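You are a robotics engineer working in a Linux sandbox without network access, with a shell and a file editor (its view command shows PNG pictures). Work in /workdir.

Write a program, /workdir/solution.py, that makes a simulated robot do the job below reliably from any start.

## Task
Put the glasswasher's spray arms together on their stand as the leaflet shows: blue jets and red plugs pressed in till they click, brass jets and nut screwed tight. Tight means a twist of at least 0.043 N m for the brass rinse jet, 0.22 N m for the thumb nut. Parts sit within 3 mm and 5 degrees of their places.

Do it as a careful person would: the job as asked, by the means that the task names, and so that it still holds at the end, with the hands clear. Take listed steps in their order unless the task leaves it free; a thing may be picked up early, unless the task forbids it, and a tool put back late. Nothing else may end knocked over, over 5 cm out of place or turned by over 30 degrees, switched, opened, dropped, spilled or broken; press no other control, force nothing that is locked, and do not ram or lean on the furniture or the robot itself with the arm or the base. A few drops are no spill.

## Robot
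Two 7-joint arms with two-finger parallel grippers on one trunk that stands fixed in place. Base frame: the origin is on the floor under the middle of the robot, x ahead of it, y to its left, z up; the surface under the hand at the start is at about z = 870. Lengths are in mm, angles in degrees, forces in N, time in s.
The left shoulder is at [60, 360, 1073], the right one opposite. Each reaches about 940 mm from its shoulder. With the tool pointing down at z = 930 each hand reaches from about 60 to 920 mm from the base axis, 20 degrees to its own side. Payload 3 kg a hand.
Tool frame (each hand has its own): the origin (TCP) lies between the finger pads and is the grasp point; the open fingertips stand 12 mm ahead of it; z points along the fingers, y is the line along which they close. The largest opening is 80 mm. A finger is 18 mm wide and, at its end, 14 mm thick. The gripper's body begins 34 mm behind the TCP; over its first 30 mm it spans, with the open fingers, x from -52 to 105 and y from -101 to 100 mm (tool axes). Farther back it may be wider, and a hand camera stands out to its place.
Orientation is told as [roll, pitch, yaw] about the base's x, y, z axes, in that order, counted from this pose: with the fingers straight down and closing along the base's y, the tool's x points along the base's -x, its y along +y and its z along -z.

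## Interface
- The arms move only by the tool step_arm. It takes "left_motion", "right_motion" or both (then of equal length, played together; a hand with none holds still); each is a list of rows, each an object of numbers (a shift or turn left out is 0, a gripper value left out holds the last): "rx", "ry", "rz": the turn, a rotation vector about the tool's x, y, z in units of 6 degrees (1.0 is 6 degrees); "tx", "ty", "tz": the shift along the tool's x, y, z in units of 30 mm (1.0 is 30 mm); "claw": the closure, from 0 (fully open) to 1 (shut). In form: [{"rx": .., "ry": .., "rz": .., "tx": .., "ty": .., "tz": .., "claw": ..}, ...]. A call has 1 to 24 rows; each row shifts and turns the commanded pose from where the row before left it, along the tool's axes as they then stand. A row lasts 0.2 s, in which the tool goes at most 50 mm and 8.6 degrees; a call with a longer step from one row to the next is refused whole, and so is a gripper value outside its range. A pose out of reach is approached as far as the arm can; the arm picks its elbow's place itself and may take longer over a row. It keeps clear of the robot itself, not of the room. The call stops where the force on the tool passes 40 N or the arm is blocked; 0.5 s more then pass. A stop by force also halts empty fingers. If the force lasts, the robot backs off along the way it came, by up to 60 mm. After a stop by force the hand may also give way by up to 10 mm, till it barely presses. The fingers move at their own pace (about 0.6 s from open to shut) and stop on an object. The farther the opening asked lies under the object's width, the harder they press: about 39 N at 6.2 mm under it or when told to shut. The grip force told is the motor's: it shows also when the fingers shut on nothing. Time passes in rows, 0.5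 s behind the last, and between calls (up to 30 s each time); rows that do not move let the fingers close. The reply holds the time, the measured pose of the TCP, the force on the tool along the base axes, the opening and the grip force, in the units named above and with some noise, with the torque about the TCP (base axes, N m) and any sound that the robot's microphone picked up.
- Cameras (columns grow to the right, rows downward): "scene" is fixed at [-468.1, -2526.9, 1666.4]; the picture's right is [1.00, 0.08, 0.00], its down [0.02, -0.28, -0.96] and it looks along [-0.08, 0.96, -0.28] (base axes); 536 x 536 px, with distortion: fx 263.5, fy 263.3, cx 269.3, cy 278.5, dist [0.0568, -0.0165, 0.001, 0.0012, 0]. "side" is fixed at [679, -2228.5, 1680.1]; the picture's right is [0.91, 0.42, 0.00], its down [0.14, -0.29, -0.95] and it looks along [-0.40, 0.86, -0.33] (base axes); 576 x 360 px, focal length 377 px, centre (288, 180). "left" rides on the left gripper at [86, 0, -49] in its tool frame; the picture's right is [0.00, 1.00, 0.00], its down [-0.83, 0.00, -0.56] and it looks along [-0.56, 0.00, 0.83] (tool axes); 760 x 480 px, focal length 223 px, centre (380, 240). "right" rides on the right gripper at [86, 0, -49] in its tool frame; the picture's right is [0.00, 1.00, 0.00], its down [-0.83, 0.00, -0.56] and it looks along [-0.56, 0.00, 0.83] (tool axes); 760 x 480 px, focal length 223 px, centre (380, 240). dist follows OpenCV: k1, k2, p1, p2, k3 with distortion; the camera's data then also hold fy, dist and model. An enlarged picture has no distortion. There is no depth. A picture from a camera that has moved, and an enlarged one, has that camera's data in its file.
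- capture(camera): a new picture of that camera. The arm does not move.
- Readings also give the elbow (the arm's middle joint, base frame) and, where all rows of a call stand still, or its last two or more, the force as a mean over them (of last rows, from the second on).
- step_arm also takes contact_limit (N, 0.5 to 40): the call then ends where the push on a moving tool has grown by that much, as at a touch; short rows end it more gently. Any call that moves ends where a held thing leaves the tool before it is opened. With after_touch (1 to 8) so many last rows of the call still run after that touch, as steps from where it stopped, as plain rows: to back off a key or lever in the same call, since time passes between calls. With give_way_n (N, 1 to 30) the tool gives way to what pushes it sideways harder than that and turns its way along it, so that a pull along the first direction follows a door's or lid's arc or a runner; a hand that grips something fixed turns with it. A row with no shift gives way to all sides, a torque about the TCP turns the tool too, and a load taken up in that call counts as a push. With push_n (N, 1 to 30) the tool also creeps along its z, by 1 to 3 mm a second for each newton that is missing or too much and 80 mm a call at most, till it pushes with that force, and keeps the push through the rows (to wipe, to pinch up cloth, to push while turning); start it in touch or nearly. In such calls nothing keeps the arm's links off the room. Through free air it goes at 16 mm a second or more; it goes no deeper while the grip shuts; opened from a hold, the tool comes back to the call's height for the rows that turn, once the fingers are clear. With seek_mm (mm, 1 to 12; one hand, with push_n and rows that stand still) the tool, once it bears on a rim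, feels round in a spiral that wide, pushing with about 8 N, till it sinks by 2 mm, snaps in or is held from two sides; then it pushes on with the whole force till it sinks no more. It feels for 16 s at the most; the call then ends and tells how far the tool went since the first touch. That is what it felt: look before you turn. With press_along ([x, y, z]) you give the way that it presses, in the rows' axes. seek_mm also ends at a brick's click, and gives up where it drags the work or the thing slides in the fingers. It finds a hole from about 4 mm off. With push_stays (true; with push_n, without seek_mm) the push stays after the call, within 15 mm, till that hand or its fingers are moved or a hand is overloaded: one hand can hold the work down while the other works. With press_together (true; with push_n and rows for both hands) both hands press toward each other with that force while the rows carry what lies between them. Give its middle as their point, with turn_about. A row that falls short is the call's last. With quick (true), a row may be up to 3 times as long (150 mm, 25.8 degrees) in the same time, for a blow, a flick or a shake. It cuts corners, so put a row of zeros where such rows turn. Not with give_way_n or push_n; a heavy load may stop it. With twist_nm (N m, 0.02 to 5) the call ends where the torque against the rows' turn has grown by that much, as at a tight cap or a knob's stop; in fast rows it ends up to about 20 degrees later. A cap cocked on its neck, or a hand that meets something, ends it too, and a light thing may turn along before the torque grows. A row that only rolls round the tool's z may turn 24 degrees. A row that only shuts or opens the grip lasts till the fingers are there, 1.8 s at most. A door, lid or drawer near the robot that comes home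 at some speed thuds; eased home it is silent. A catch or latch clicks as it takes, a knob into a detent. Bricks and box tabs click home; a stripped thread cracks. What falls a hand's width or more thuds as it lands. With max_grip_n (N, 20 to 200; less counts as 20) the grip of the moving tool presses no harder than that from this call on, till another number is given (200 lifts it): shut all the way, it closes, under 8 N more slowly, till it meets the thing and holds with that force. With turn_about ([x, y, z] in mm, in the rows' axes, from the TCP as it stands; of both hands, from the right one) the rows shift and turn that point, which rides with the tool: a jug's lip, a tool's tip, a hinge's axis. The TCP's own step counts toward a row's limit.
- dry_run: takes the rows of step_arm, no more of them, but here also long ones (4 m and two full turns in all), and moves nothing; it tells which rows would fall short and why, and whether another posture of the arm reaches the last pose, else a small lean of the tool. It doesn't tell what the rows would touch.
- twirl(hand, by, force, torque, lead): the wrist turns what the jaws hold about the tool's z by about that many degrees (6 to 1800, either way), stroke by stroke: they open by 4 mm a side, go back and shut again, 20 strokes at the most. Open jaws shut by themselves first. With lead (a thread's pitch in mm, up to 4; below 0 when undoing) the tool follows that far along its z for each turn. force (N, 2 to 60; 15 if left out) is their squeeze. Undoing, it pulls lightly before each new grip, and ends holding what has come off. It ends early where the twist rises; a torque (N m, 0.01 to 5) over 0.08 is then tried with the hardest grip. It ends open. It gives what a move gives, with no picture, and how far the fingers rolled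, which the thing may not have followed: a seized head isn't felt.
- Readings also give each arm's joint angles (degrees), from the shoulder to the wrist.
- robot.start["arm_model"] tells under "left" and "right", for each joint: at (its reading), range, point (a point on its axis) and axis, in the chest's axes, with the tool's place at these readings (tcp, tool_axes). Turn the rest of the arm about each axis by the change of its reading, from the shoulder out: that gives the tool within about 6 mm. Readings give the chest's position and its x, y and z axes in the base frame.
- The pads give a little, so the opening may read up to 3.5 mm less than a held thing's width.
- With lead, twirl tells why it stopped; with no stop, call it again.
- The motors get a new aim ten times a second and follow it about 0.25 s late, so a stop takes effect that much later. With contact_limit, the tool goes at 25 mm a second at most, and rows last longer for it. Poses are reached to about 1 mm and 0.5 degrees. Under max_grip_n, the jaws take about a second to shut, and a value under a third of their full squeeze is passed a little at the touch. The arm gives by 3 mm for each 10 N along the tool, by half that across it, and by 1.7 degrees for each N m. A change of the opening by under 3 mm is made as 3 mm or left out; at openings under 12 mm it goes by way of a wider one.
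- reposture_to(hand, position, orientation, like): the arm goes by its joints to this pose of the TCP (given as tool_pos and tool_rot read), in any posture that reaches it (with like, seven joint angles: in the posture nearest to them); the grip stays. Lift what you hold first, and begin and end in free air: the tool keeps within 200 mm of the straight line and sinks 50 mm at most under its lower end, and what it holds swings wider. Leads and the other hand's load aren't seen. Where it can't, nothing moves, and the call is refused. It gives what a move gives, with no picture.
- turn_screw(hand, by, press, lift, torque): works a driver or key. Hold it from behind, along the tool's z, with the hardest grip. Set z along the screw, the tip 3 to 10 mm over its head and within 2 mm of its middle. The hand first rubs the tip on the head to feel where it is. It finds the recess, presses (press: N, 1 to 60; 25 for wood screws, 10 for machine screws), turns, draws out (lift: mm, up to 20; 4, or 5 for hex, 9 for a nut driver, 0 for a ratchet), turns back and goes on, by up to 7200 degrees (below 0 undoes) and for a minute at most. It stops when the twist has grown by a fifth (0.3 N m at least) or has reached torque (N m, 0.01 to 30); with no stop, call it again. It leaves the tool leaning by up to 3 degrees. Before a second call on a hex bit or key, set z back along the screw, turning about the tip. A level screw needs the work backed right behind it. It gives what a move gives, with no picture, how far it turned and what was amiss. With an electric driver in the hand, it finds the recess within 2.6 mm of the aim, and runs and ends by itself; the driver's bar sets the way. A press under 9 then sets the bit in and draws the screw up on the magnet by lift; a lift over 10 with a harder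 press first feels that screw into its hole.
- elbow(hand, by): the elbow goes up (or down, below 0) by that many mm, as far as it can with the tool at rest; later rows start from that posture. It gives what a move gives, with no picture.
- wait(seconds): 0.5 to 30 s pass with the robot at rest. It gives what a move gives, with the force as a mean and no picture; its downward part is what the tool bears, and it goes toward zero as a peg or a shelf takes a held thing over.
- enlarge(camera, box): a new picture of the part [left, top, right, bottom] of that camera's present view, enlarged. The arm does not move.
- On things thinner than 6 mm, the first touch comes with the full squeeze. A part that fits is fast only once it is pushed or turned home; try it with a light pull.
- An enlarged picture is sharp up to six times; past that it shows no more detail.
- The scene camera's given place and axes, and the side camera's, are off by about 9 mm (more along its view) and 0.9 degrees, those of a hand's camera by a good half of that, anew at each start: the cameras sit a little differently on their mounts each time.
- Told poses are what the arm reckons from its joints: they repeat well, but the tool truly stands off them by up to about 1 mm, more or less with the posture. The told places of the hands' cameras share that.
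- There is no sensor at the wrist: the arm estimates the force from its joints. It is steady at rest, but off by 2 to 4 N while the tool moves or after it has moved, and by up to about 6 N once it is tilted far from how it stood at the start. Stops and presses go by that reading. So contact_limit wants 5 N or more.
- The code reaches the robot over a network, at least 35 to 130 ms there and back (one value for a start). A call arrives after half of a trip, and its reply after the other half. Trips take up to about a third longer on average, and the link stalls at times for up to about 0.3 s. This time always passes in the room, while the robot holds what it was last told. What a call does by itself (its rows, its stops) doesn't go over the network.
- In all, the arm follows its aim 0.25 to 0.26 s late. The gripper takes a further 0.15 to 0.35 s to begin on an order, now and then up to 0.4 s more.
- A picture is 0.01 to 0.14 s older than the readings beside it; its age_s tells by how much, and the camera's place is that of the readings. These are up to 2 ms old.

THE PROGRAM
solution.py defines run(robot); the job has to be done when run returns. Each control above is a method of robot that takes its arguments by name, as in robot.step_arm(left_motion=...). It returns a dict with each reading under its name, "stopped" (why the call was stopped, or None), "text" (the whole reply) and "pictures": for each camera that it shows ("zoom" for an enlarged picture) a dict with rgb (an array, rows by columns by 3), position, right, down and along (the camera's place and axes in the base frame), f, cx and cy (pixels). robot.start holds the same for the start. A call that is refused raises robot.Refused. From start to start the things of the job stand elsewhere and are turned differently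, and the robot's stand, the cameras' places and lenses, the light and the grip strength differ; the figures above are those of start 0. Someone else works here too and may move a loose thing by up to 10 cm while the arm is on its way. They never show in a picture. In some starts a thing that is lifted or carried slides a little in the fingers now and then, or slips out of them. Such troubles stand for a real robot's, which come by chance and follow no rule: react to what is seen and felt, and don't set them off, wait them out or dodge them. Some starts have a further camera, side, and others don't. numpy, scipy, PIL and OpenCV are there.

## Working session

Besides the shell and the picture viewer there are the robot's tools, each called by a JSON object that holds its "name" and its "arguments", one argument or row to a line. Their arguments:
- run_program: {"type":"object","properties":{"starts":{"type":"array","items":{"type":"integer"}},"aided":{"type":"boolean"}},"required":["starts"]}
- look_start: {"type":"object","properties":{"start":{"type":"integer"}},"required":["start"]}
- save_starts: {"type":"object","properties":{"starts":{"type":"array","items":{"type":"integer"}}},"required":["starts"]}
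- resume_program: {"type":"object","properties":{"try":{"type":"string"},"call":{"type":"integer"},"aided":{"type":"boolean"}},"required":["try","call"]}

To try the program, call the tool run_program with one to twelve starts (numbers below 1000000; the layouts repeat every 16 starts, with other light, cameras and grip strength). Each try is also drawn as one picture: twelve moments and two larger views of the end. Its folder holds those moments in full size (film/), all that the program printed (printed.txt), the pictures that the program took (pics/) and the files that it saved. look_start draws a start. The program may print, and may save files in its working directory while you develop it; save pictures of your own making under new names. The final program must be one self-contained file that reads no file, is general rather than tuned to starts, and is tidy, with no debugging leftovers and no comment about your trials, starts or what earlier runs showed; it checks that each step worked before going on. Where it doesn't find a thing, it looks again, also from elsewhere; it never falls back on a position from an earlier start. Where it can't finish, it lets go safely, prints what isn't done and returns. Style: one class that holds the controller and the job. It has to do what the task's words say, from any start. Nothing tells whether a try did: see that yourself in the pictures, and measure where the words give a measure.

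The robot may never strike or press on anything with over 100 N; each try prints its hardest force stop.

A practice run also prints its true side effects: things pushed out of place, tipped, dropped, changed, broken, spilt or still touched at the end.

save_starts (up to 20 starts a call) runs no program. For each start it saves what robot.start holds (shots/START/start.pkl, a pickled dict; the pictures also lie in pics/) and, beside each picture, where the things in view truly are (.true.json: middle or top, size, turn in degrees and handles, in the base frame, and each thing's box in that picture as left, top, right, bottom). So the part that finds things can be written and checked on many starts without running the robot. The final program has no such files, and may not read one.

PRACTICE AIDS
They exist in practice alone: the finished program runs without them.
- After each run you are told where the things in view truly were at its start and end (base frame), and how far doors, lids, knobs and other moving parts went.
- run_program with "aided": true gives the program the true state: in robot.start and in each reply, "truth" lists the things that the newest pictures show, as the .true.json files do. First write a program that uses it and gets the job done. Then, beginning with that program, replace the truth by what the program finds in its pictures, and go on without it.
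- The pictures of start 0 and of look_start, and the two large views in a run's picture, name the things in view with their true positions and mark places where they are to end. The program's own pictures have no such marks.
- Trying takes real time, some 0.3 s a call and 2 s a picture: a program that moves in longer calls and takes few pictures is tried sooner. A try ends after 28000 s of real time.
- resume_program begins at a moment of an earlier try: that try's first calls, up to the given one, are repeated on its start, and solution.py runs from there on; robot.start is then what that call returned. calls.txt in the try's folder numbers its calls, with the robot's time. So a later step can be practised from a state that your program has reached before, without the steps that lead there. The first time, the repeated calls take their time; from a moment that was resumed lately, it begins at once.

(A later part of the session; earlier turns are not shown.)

View /workdir/my/v.png

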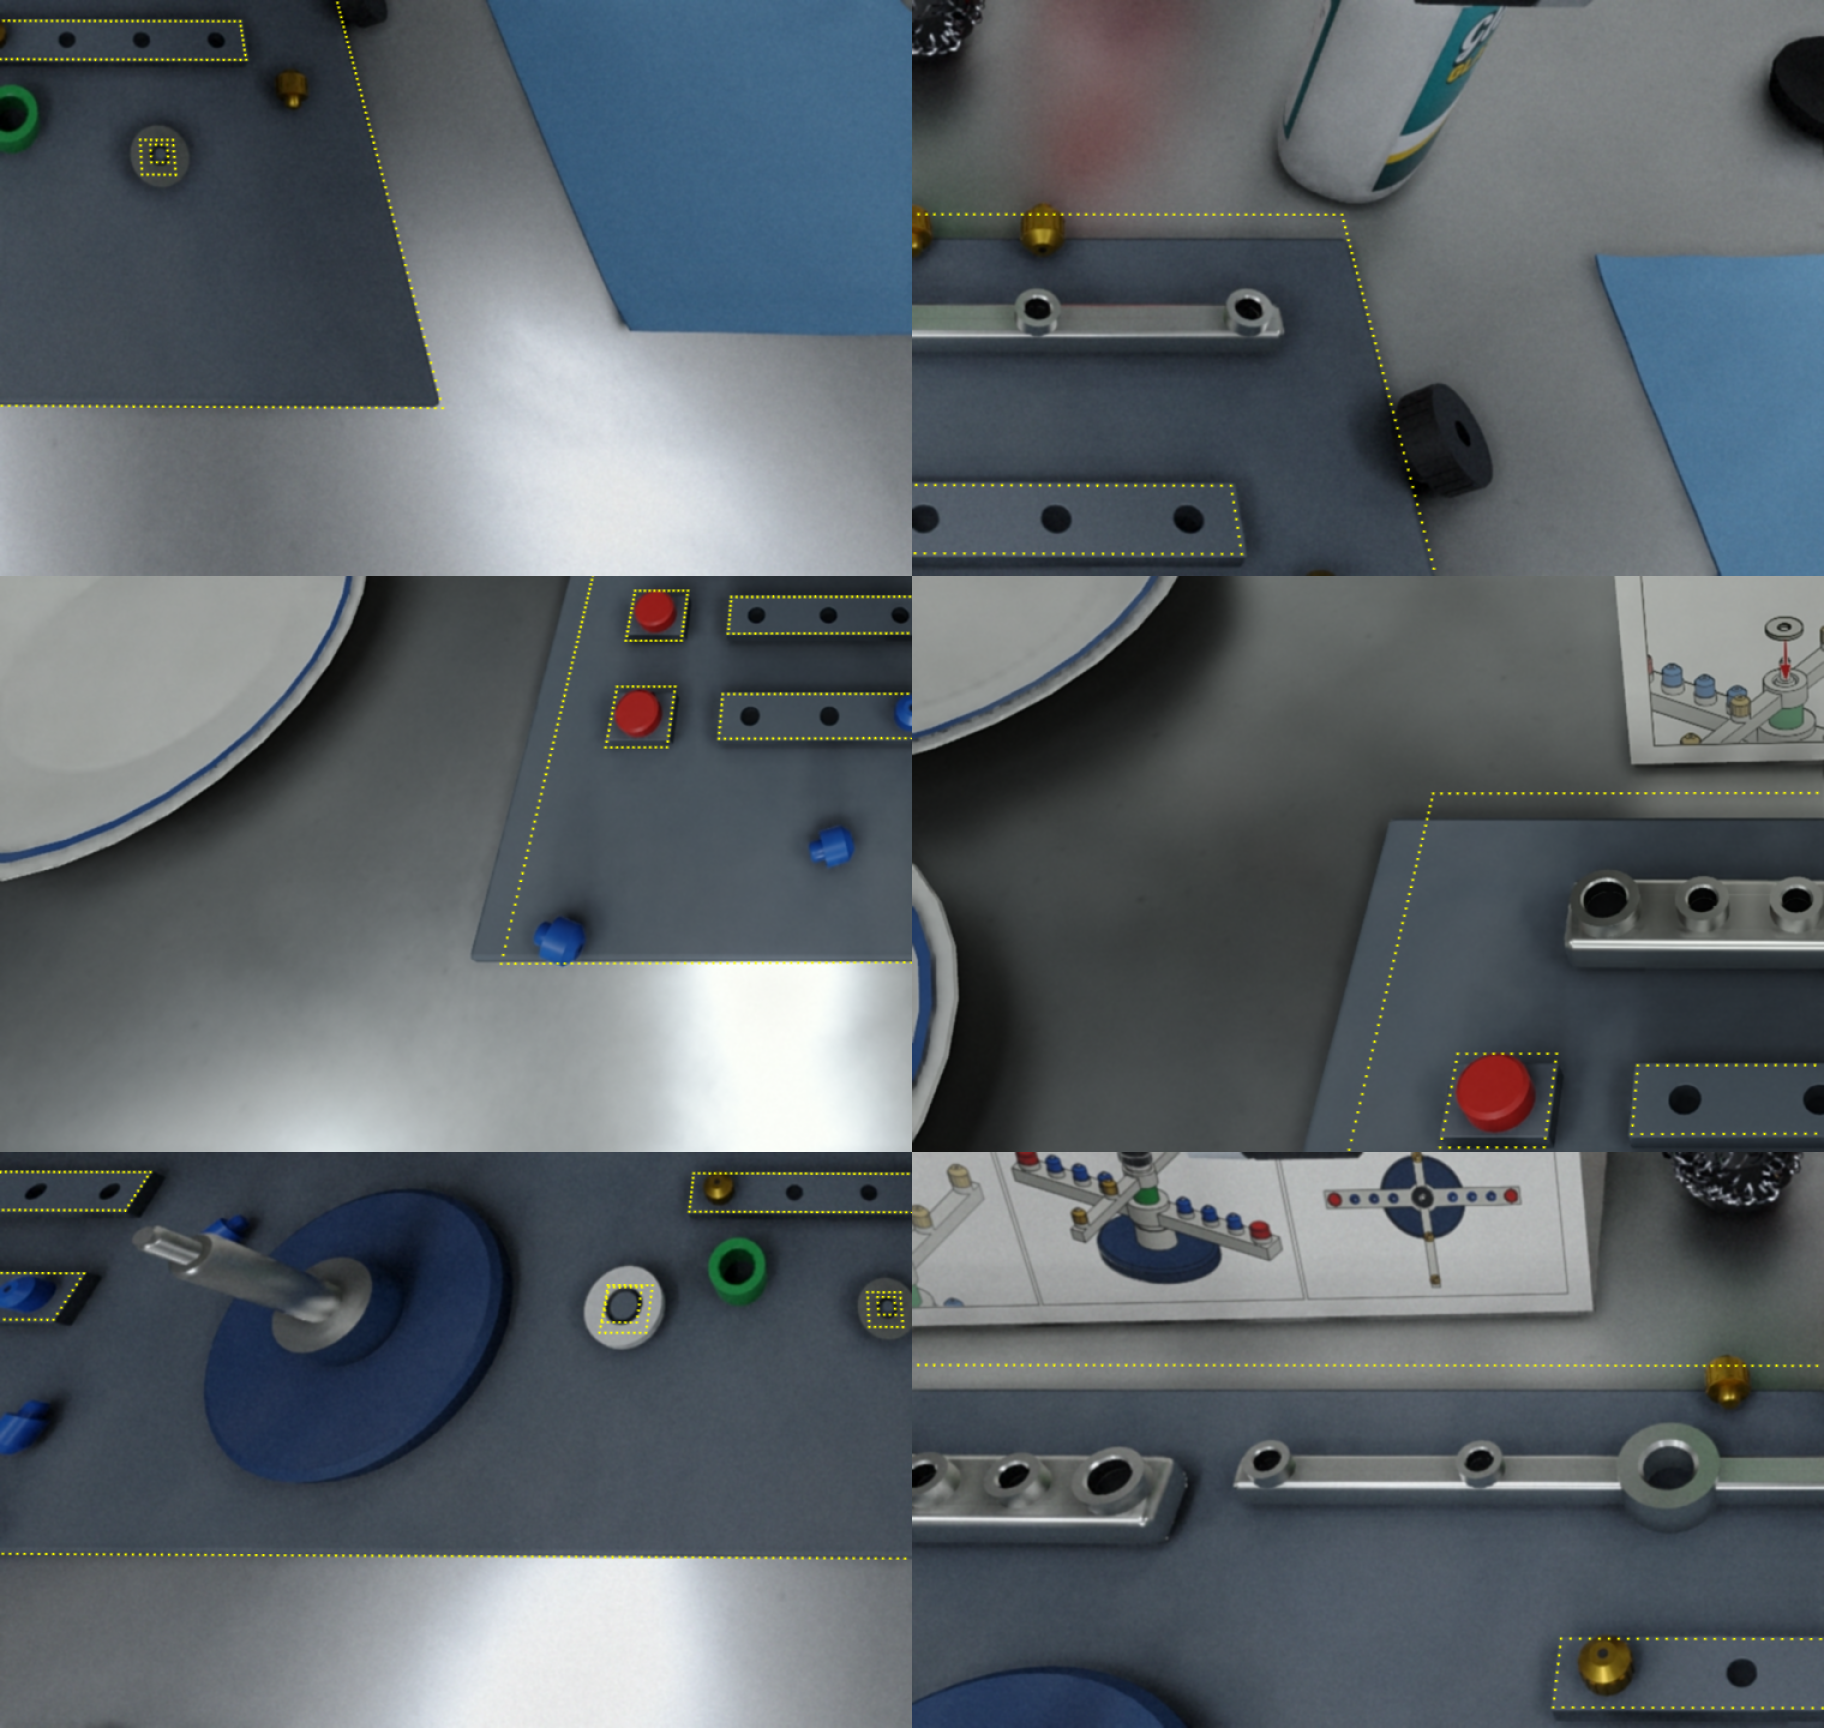

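```bash
cd /workdir && ls -la . src dev && wc -l src/* dev/*.py && cat src/a_geometry.py
```

```text
.:
total 84
drwxr-xr-x 10 agent agent  4096 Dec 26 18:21 .
drwxr-xr-x 22 root  root   4096 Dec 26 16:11 ..
drwxr-xr-x  2 agent agent  4096 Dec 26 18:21 __pycache__
drwxr-xr-x  2 agent agent  4096 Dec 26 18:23 dev
drwxr-xr-x  2 agent agent  4096 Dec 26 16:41 my
drwxr-xr-x  2 agent agent  4096 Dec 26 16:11 pics
drwxr-xr-x 27 agent agent  4096 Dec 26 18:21 runs
drwxr-xr-x 18 agent agent  4096 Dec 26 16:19 shots
-rw-r--r--  1 agent agent 42277 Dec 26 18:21 solution.py
drwxr-xr-x  2 agent agent  4096 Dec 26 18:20 src
drwxr-xr-x  3 agent agent  4096 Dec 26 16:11 start0

dev:
total 164
drwxr-xr-x  2 agent agent  4096 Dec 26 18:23 .
drwxr-xr-x 10 agent agent  4096 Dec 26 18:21 ..
-rw-r--r--  1 agent agent 40513 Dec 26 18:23 _all.py
-rw-r--r--  1 agent agent  4972 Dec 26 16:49 base.py
-rw-r--r--  1 agent agent   815 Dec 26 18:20 d1.py
-rw-r--r--  1 agent agent   646 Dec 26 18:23 data.py
-rw-r--r--  1 agent agent  1995 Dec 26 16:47 e1.py
-rw-r--r--  1 agent agent   879 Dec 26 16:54 e2.py
-rw-r--r--  1 agent agent   806 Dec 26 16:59 e3.py
-rw-r--r--  1 agent agent  3837 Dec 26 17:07 e4.py
-rw-r--r--  1 agent agent  2668 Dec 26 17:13 e5.py
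-rw-r--r--  1 agent agent  3493 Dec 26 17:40 e6.py
-rw-r--r--  1 agent agent  1284 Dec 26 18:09 e7.py
-rw-r--r--  1 agent agent  6482 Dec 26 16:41 fit0.py
-rw-r--r--  1 agent agent  1947 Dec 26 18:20 lib.py
-rw-r--r--  1 agent agent   111 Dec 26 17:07 mk.sh
-rw-r--r--  1 agent agent   122 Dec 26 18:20 mk2.sh
-rw-r--r--  1 agent agent   761 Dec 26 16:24 mont.py
-rw-r--r--  1 agent agent   949 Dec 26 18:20 rec.py
-rw-r--r--  1 agent agent   968 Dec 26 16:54 t1.py
-rw-r--r--  1 agent agent   635 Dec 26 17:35 t2.py
-rw-r--r--  1 agent agent   681 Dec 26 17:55 t3.py
-rw-r--r--  1 agent agent   742 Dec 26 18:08 t4.py
-rw-r--r--  1 agent agent   596 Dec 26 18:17 t5.py
-rw-r--r--  1 agent agent   960 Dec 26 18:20 t6.py
-rw-r--r--  1 agent agent   544 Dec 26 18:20 t7.py
-rw-r--r--  1 agent agent   683 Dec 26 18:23 t8.py
-rw-r--r--  1 agent agent   411 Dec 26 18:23 t9.py
-rw-r--r--  1 agent agent  2028 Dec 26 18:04 truth.py
-rw-r--r--  1 agent agent  1116 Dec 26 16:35 vis0.py

src:
total 56
drwxr-xr-x  2 agent agent  4096 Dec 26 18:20 .
drwxr-xr-x 10 agent agent  4096 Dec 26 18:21 ..
-rw-r--r--  1 agent agent 12663 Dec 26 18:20 a_geometry.py
-rw-r--r--  1 agent agent  8040 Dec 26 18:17 b_vision.py
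-rw-r--r--  1 agent agent 11330 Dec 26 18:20 c_control.py
-rw-r--r--  1 agent agent  8480 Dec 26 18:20 d_look.py
   254 src/a_geometry.py
   161 src/b_vision.py
   232 src/c_control.py
   139 src/d_look.py
   786 dev/_all.py
    92 dev/base.py
    17 dev/d1.py
    13 dev/data.py
    22 dev/e1.py
    17 dev/e2.py
    16 dev/e3.py
    51 dev/e4.py
    36 dev/e5.py
    49 dev/e6.py
    23 dev/e7.py
   115 dev/fit0.py
    41 dev/lib.py
    14 dev/mont.py
    20 dev/rec.py
    18 dev/t1.py
    11 dev/t2.py
    13 dev/t3.py
    15 dev/t4.py
     9 dev/t5.py
    14 dev/t6.py
     9 dev/t7.py
    14 dev/t8.py
     9 dev/t9.py
    31 dev/truth.py
    21 dev/vis0.py
  2262 total
"""Assemble the glasswasher's spray arms on their stand, in the order of the leaflet.

The hand cameras find the parts by fitting models of them to the edges in the pictures. Grips and
paths are planned on a height map of the bench, and each step is checked before the next one.

Lengths are in mm and angles in degrees. The jaws always close level, so a hand's pose is
(x, y, z, pitch, yaw). A body is a record of a model and its 4 x 4 frame.
"""
from types import SimpleNamespace as Record

import cv2
import numpy as np
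from numpy.linalg import inv, norm
from scipy.spatial.transform import Rotation


# ---------------------------------------------------------------- geometry

def rigid(x=0, y=0, z=0, rx=0, ry=0, rz=0):
    """Frames made of a shift and a rotation vector. The arguments may be arrays."""
    values = np.stack(np.broadcast_arrays(x, y, z, rx, ry, rz), -1).astype(float)
    flat = values.reshape(-1, 6)
    frames = np.tile(np.eye(4), (len(flat), 1, 1))
    frames[:, :3, :3] = Rotation.from_rotvec(flat[:, 3:], degrees=True).as_matrix()
    frames[:, :3, 3] = flat[:, :3]
    return frames.reshape(values.shape[:-1] + (4, 4))


def rotate(frames, vectors):
    return vectors @ np.swapaxes(frames[..., :3, :3], -1, -2)


def carry(frames, points):
    return rotate(frames, points) + frames[..., None, :3, 3]


def unit(vectors):
    return vectors / (norm(vectors, axis=-1, keepdims=True) + 1e-9)


def dot(a, b):
    return (a * b).sum(-1)


def wrap(angle, period=360):
    return (angle + period / 2) % period - period / 2


def heading(vectors):
    return np.degrees(np.arctan2(vectors[..., 1], vectors[..., 0]))


def tilt(frame):
    """The angle between a frame's z and the vertical."""
    return np.degrees(np.arccos(np.clip(frame[2, 2], -1, 1)))


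def span(low, high, step):
    return np.linspace(low, high, max(2, int(np.ceil((high - low) / step)) + 1))


def around(reach, step):
    return np.arange(-round(reach / step), round(reach / step) + 1) * step


def grid(*axes):
    """All combinations of the given values, one row for each axis."""
    return np.array(np.meshgrid(*axes, indexing='ij'), float).reshape(len(axes), -1)


def perimeter(polygon, step):
    corners = np.array(polygon, float)
    return np.vstack([np.linspace(a, b, int(norm(b - a) / step) + 1, endpoint=False)
                      for a, b in zip(corners, np.roll(corners, -1, 0))])


def thin(rows, most):
    return rows[np.linspace(0, len(rows) - 1, min(most, len(rows))).astype(int)]


def tool_frame(poses):
    x, y, z, pitch, yaw = np.moveaxis(np.asarray(poses, float), -1, 0)
    return rigid(x, y, z, rz=yaw) @ rigid(ry=pitch + 180)


def raised(pose, height):
    return pose + np.array([0, 0, height, 0, 0])


# ---------------------------------------------------------------- models

def circles(profile, step):
    """Points and tangents of the circles about z that pass through the given (r, z)."""
    r, z, angle = np.array([(r, z, angle) for r, z in profile for angle in np.linspace(
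        0, 2 * np.pi, int(2 * np.pi * r / step) + 1, endpoint=False)]).T
    return np.c_[r * np.cos(angle), r * np.sin(angle), z, -np.sin(angle), np.cos(angle), 0 * z]


def lathe(profile, x=0, faint=()):
    """A turned solid. Its (r, z) profile runs anticlockwise; faint corners show no edge."""
    profile = np.array(profile, float)
    radius, bottom, top = profile[:, 0].max(), profile[:, 1].min(), profile[:, 1].max()
    section = np.zeros((int((top - bottom + 2) * 10), int((radius + 1) * 10)), np.uint8)
    cv2.fillPoly(section, [np.rint((profile - [0, bottom - 1]) * 10).astype(np.int32)], 1)
    spacing = np.sqrt(radius) / 2.5
    flanks = [(r0 + (r1 - r0) * t, z0 + (z1 - z0) * t, (r1 - r0) / (z1 - z0))
              for (r0, z0), (r1, z1) in zip(profile, profile[1:]) if z1 > z0
              for t in span(0.15, 0.85, spacing / (z1 - z0))]
    rims = circles([corner for i, corner in enumerate(profile) if corner[0] and i not in faint], spacing)
    return Record(at=np.array([x, 0, 0.0]), radius=radius, bottom=bottom, top=top,
                  section=cv2.erode(section, np.ones((5, 5), np.uint8)) > 0,
                  rims=rims, flanks=np.array(flanks), surface=circles(perimeter(profile, 0.7), 0.7)[:, :3])


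def model(lathes=(), blocks=(), lines=(), **traits):
    """A thing made of turned solids, blocks (two corners) and drawn lines (two ends)."""
    faces = [grid(span(low[0], high[0], 0.7), span(low[1], high[1], 0.7), [low[2], high[2]]).T
             for low, high in blocks if lathes]
    marks = [np.r_[a + t * (b - a), unit(b - a)] for a, b in np.array(lines, float) for t in span(0, 1, 0.1)]
    return Record(lathes=lathes, blocks=np.array(blocks, float), lines=np.reshape(marks, (-1, 6)),
                  surface=np.vstack([np.empty((0, 3))] + [s.surface + s.at for s in lathes] + faces), **traits)


def body(shape, frame):
    return Record(model=shape, frame=frame)


def position(thing):
    return thing.frame[:3, 3]


def sockets(profile, radii):
    return [lathe(profile, side * radius, faint=(0, 1)) for radius in radii for side in (1, -1)]


def hub(bore, chamfer, radius, height):
    return lathe([(bore, 0), (radius, 0), (radius, height), (chamfer, height),
                  (bore, height + bore - chamfer)], faint=(0,))


# A colour is a range of hue (shifted by 30 degrees, so that red does not wrap), saturation and value.
# band: the heights between which a part is gripped. stem: how far it reaches into its socket.
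# seat: the height of its origin over the board when it is in place.
STAND = model([lathe([(0, 0), (65, 0), (65, 12.8), (61, 16.9), (0, 16.9)]),
               lathe([(0, 16.9), (22, 16.9), (20, 40), (0, 40)]),
               lathe([(0, 40), (8, 40), (8, 107.5), (6.6, 109.4), (3.9, 109.4), (3.9, 125), (2.8, 127.4),
                      (0, 127.4)], faint=(1, 4))],
              name='stand', colour=((242, 0.35, 0), (262, 0.75, 1.9)), top=127.4)
RING = model([hub(8.5, 9.5, 18, 8)], name='white ring', count=1,
             colour=((0, 0, 1.4), (360, 0.35, 9)), band=(0, 8), radius=18, stem=0, seat=40)
WIDE_ARM = model([hub(8.3, 9.9, 22.9, 22.2)]
                 + sockets([(4.3, 16), (8.5, 16), (8.5, 23.2), (5.3, 23.2), (4.3, 22.3)], (45.5, 75.5, 105.5))
                 + sockets([(6.7, 16), (11, 16), (11, 23.2), (7.6, 23.2), (6.7, 22.3)], (136,)),
                 [((-151, -14, 0), (-20, 14, 16)), ((20, -14, 0), (151, 14, 16))],
                 name='wide arm', count=1, colour=None, band=(0, 22.2), radius=22.9, stem=0, seat=48)
BLUE_JET = model([lathe([(0, -6), (3.2, -6), (4.1, -4.9), (4.1, 0), (7.5, 0), (7.5, 10), (4, 13.5), (0, 13.5)])],
                 name='blue jet', count=6, colour=((225, 0.55, 0.3), (275, 1, 9)), band=(0, 10), radius=7.5,
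                 stem=6, arm=WIDE_ARM, radii=(45.5, 75.5, 105.5), rim=23.2)
PLUG = model([lathe([(0, -6), (5.6, -6), (6.5, -4.9), (6.5, 0), (10.5, 0), (10.5, 8.8), (9, 10.4), (0, 10.4)])],
             name='red plug', count=2, colour=((10, 0.55, 0.3), (45, 1, 9)), band=(0, 8.8), radius=10.5,
             stem=6, arm=WIDE_ARM, radii=(136,), rim=23.2)
SLEEVE = model([hub(8.5, 9.5, 13.5, 22)], name='green sleeve', count=1,
               colour=((125, 0.4, 0.2), (195, 1, 9)), band=(0, 22), radius=13.5, stem=0, seat=70.2)
NARROW_ARM = model([hub(8.5, 10, 17, 16)]
                   + sockets([(4.35, 12), (7.5, 12), (7.5, 18.7), (5, 18.7), (4.35, 18)], (62, 132)),
                   [((-145, -8, 0), (-15, 8, 12)), ((15, -8, 0), (145, 8, 12))],
                   name='narrow arm', count=1, colour=None, band=(0, 16), radius=17, stem=0, seat=92.2)
BRASS_JET = model([lathe([(0, -5.5), (3, -5.5), (4, -4.3), (4, 0), (7.5, 0), (7.5, 10), (4, 13.5), (0, 13.5)])],
                  name='brass jet', count=4, colour=((52, 0.5, 0.15), (90, 1, 9)), band=(0, 10), radius=7.5,
                  stem=5.5, arm=NARROW_ARM, radii=(62, 132), rim=18.7)
WASHER = model([lathe([(4.5, 0), (14, 0), (14, 3), (4.5, 3)], faint=(0,))], name='washer', count=1,
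               colour=None, band=(0, 3), radius=14, stem=0, seat=109.4)
NUT = model([lathe([(4.35, 0), (10.5, 0), (10.5, 6), (17, 6), (17, 18), (4.35, 18)])], name='thumb nut',
            count=1, colour=((0, 0, 0), (360, 0.5, 0.6)), band=(6, 18), radius=17, stem=0, seat=112.4)
LEAFLET_ORDER = (RING, WIDE_ARM, BLUE_JET, PLUG, SLEEVE, NARROW_ARM, BRASS_JET, WASHER, NUT)
ARMS = (WIDE_ARM, NARROW_ARM)

# Blocks on the board as (x from, x to, y from, y to, top), relative to the foot of the stand.
TABLE_TOP = -8
BOARD = ((-90, 190, -360, 345, 0),
         (54, 76, -300, -150, 9), (-1, 21, 150, 260, 9), (54, 76, 150, 260, 9),
         (-5, 25, 285, 315, 9), (50, 80, 285, 315, 9), (-6, 16, -136, -114, 9), (-3, 13, -258, -242, 9))
PINS = ((-3, 13, -133, -117, 17), (1, 9, -254, -246, 16))
# The bench round the board holds bottles, cloths and plates. The hands stay over these blocks.
KEEP_OUT = ((185, 700, -900, -325, 285), (275, 700, -900, 900, 160), (-250, 700, 440, 900, 30))
LEAFLET_LEAN, LEAFLET_HEIGHT = 31, 268


# ---------------------------------------------------------------- the robot's shape

SIDES = {'left': 1, 'right': -1}
CAMERA_MOUNT = rigid(86, 0, -49, ry=-34.17) @ rigid(rz=90)
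PAD_HALF_WIDTH, PAD_TOP, PAD_TIP, FULL_OPENING = 8.75, -5.3, 12.3, 80


def extrusion(polygon, low, high, step, jaw=False):
    """Points of an (x, z) outline drawn out along y. A last column tells how they move with the jaws."""
    points = np.array([(x, y, z, jaw) for x, z in perimeter(polygon, step) for y in span(low, high, step)])
    return np.vstack([points, points * [1, -1, 1, -1]])


def rectangle(x0, x1, z0, z1):
    return (x0, z0), (x1, z0), (x1, z1), (x0, z1)


FINGERTIPS = extrusion(rectangle(-PAD_HALF_WIDTH, PAD_HALF_WIDTH, PAD_TOP, PAD_TIP), 0, 14.2, 2.5, True)
HAND = np.vstack([
    extrusion(rectangle(-7, 7, -22, -10), 11, 18, 8, True),
    extrusion(rectangle(-8, 8, -34, -20), 12, 25, 8, True),
    extrusion([(-15, -34), (15, -34), (26, -90), (-26, -90)], 0, 88, 9),
    extrusion([(-17, -46), (17, -46), (26, -90), (-26, -90)], 94, 99, 9),
    extrusion(rectangle(-52, -30, -84, -46), 0, 15, 9),
    extrusion([(72, -54), (93, -40), (105, -57), (84, -72)], 0, 18, 9)])


def jaws(opening):
    """The hand as its own camera sees it, with the edges of the pads as lines."""
    inner, half = opening / 2, PAD_HALF_WIDTH
    blocks = [((-9.5, inner - 0.3, -6), (9.5, inner + 15, 13)), ((-11, inner + 6, -34), (11, inner + 28, -5))]
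    lines = [((half, inner + 9.4, -4), (half, inner + 9.4, 7)),
             ((1 - half, inner + 8.4, PAD_TOP), (half - 1, inner + 8.4, PAD_TOP)),
             ((-half, inner + 1.5, PAD_TOP), (-half, inner + 7, PAD_TOP)),
             ((half, inner + 3, PAD_TOP), (half, inner + 8, PAD_TOP)),
             ((half, inner + 2, 9.3), (half, inner + 8, 9.3))]
    blocks, lines = (np.vstack([pairs, np.multiply(pairs, [1, -1, 1])]) for pairs in (blocks, lines))
    return model(blocks=[*blocks, ((-17, -101, -90), (17, 101, -33))]), model(lines=lines)


def posture(hand, poses):
    """The arm with its elbow up: its room to the nearest limit, and points on its wrist and forearm."""
    def across(vectors, axes):
        return unit(vectors - axes * dot(vectors, axes)[..., None])

    frames, shoulder = tool_frame(poses), np.array([60, 360 * SIDES[hand], 1073])
    axis = frames[..., :3, 2]
    flange = frames[..., :3, 3] - 207 * axis
    forearm = unit(flange - shoulder)
    for _ in range(4):
        inward = -across(forearm, axis)
        wrist = flange + 88 * inward
        line, reach = unit(wrist - shoulder), norm(wrist - shoulder, axis=-1)
        bend = np.arccos(np.clip((reach ** 2 + 393 ** 2 - 327 ** 2) / (2 * 393 * reach), -1, 1))[..., None] + 0.21
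        forearm = line * np.cos(bend) - across(np.array([0, 0, 1.0]), line) * np.sin(bend)
    hinge, azimuth = np.cross(inward, axis), heading(line)
    joint5 = np.degrees(np.arccos(np.clip(dot(hinge, unit(np.cross(line, [0, 0, 1.0]))), -1, 1)))
    joint6 = np.degrees(np.arctan2(-dot(forearm, inward), dot(forearm, axis)))
    joint7 = np.degrees(np.arctan2(dot(inward, frames[..., :3, 1]), dot(inward, frames[..., :3, 0])))
    nominal = poses[..., 4] - azimuth
    joint7 = SIDES[hand] * (nominal + wrap(joint7 - nominal))
    room = np.min([708 - reach, reach - 270, 115 - joint5, 2 * (joint6 - 10), joint7 + 197, 107 - joint7], 0)
    centres = ([flange + step * axis for step in (-20, 30, 75)]
               + [wrist + side * hinge - back * forearm for side in (-70, 0, 70) for back in (0, 60)]
               + [wrist - back * forearm for back in (120, 180, 240, 300)])
    return room, np.stack(centres, -2)
```

```bash
cd /workdir && cat src/b_vision.py
```

```text
# ---------------------------------------------------------------- pictures
# In this section frames are given in the camera's axes.

def project(view, points):
    return points[..., :2] / np.maximum(points[..., 2:], 1) * view.focal + view.centre


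def sample(image, pixels):
    """The nearest pixels' values; outside the picture, those of its border."""
    column = np.clip(pixels[..., 0] + 0.5, 0, image.shape[1] - 1).astype(int)
    row = np.clip(pixels[..., 1] + 0.5, 0, image.shape[0] - 1).astype(int)
    return image[row, column]


def in_sight(view, points, others):
    """Tell which points lie in the picture and are hidden by none of the other bodies."""
    pixels = project(view, points)
    seen = (points[:, 2] > 20) & ((pixels > 3) & (pixels < np.array(view.soft.shape[1::-1]) - 4)).all(1)
    for other in others:
        back = inv(other.frame)
        index = np.flatnonzero(seen)
        start = carry(back, points[index])
        way, length = unit(back[:3, 3] - start), norm(points[index], axis=1)
        for corners in other.model.blocks:
            hits = (corners[:, None] - start) / (way + 1e-12)
            enter, leave = hits.min(0).max(1), hits.max(0).min(1)
            seen[index[np.minimum(leave, length) > np.maximum(enter, 0) + 0.5]] = False
        for solid in other.model.lathes:
            size = np.hypot(solid.radius, (solid.top - solid.bottom) / 2)
            offset = solid.at + [0, 0, (solid.top + solid.bottom) / 2] - start
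            along = dot(offset, way)
            near = (dot(offset, offset) - along ** 2 < size ** 2) & (along > -size) & (along < length)
            steps = np.maximum(along[near, None] + np.linspace(-size, size, 48), 0)
            x, y, z = np.moveaxis(start[near, None] + way[near, None] * steps[..., None] - solid.at, -1, 0)
            inside = sample(solid.section, np.stack([np.hypot(x, y), z - solid.bottom + 1], -1) * 10)
            seen[index[near][inside.any(1)]] = False
    return seen


def outline(view, shape, frame, others, most=400):
    """The visible edges of a model, as rows of a point and a tangent in the model's own axes."""
    edges = [shape.lines]
    for solid in shape.lathes:
        eye = inv(frame)[:3, 3] - solid.at
        r, z, slope = solid.flanks.T
        cosine = (r + slope * (eye[2] - z)) / (np.hypot(eye[0], eye[1]) + 1e-6)
        own = [solid.rims]
        for side in (1, -1):
            angle = np.arctan2(eye[1], eye[0]) + side * np.arccos(np.clip(cosine, -1, 1))
            c, s = np.cos(angle), np.sin(angle)
            own.append(np.c_[r * c, r * s, z, slope * c, slope * s, np.ones_like(z)][abs(cosine) < 1])
        edges.append(np.vstack(own) + np.r_[solid.at, 0, 0, 0])
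    edges = np.vstack(edges)
    edges = thin(edges[in_sight(view, carry(frame, edges[:, :3]), [])], 2 * most)
    return thin(edges[in_sight(view, carry(frame, edges[:, :3]), [body(shape, frame), *others])], most)


def image_edges(view, edges, frames):
    """Where the edges fall in the picture, and their directions there."""
    points, tangents = carry(frames, edges[:, :3]), rotate(frames, edges[:, 3:])
    return project(view, points), unit(tangents[..., :2] * points[..., 2:] - points[..., :2] * tangents[..., 2:])


def edge_field(view, blur):
    """The direction of the picture's edges at this scale, as a doubled angle of length 0 to 1."""
    blur = 2 ** (round(2 * np.log2(max(blur, 0.7))) / 2)
    if blur not in view.fields:
        smooth = cv2.GaussianBlur(view.soft, (0, 0), 0.6 * blur)
        dx, dy = (cv2.Sobel(smooth, -1, *axis, scale=1 / 8) for axis in ((1, 0), (0, 1)))
        xx, yy, xy = ((a * b).sum(2) for a, b in ((dx, dx), (dy, dy), (dx, dy)))
        field = np.dstack([yy - xx, -2 * xy]) / (xx + yy + 25 / (1 + 0.36 * blur ** 2))[..., None]
        field = cv2.GaussianBlur(field, (0, 0), 0.6 * blur)
        field[[0, -1]] = field[:, [0, -1]] = 0
        view.fields[blur] = field
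    return view.fields[blur]


def agreement(view, edges, frames, blur):
    """How well the picture's edges follow a model's in each of the frames: 1 at best."""
    pixels, ways = image_edges(view, edges, frames)
    field, (c, s) = sample(edge_field(view, blur), pixels), np.moveaxis(ways, -1, 0)
    return (field[..., 0] * (c * c - s * s) + field[..., 1] * 2 * c * s).sum(-1) / max(len(edges), 12)


def colour_mask(view, shape):
    low, high = shape.colour
    return cv2.inRange(view.hsv, low, high) > 0


def nearest_edges(view, pixels, normals, window):
    """Search along the normals for the picture's edges; give their places and their strength."""
    offsets = around(window + 1, 0.5)
    across = np.c_[-normals[:, 1], normals[:, 0]]
    profile = 0
    for side in (-1.5, 0, 1.5):
        spots = (pixels + side * across)[:, None] + normals[:, None] * offsets[:, None]
        profile += cv2.remap(view.soft, spots.astype(np.float32), None, cv2.INTER_LINEAR,
                             borderMode=cv2.BORDER_REPLICATE) / 3
    slope = norm(profile[:, 2:] - profile[:, :-2], axis=2)
    before, middle, after, offsets = slope[:, :-2], slope[:, 1:-1], slope[:, 2:], offsets[2:-2]
    peaks = middle * ((middle > before) & (middle >= after))
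    best = np.arange(len(pixels)), np.argmax(peaks * np.exp(-1.5 * (offsets / window) ** 2), 1)
    a, b, c = before[best], middle[best], after[best]
    offset = offsets[best[1]] + 0.5 * np.clip((a - c) / (2 * (a - 2 * b + c) - 1e-6), -0.5, 0.5)
    return pixels + normals * offset[:, None], np.clip((peaks[best] - 3) / 10, 0, 1)


def sighting(view, shape, place, others):
    """A model in a picture. place gives its frame from the values that are to be found."""
    return Record(view=view, model=shape, place=place, others=others)


def edges_of(seen, values, most=400):
    return outline(seen.view, seen.model, seen.place(values), seen.others, most)


def pixels_per_mm(seen, edges, values):
    return seen.view.focal / np.median(carry(seen.place(values), edges[:, :3])[:, 2])


def best_of(seen, guess, trials, tolerance):
    """Of the trial values (columns) near a guess, those that agree best with the picture."""
    edges = edges_of(seen, guess, 100)
    if not len(edges):
        return guess
    blur = tolerance * pixels_per_mm(seen, edges, guess)
    return trials[:, agreement(seen.view, edges, seen.place(trials), blur).argmax()]


def fit(sightings, guess, spread, start=None, windows=(7, 5, 3.5, 2.5)):
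    """The values that lay the models' edges on the pictures', held to the guess within spread."""
    guess = np.array(guess, float)
    values = guess if start is None else start
    stiffness = 4 / np.array(spread, float) ** 2
    nudges = np.c_[np.zeros(len(guess)), 0.01 * np.eye(len(guess))]
    for window in windows:
        matches = []
        for seen in sightings:
            edges = edges_of(seen, values)
            if len(edges):
                pixels, ways = image_edges(seen.view, edges, seen.place(values))
                normals = ways[:, ::-1] * [1, -1]
                matches.append((seen, edges[:, :3], normals, *nearest_edges(seen.view, pixels, normals, window)))
        for _ in range(3):
            curvature, gradient = np.diag(stiffness), stiffness * (values - guess)
            for seen, points, normals, targets, strength in matches:
                pixels = project(seen.view, carry(seen.place(values[:, None] + nudges), points))
                errors = dot(pixels - targets, normals)
                slopes = (errors[1:] - errors[0]) / 0.01
                weighted = slopes * strength / (1 + (3 * errors[0] / window) ** 2)
                curvature, gradient = curvature + weighted @ slopes.T, gradient + weighted @ errors[0]
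            values = values - np.linalg.solve(curvature, gradient)
    return values


def quality(seen, values):
    """The share of a model's visible edges that the picture shows at their place."""
    edges = edges_of(seen, values)
    return agreement(seen.view, edges, seen.place(values), 0.15 * pixels_per_mm(seen, edges, values)) if len(edges) else 0
```

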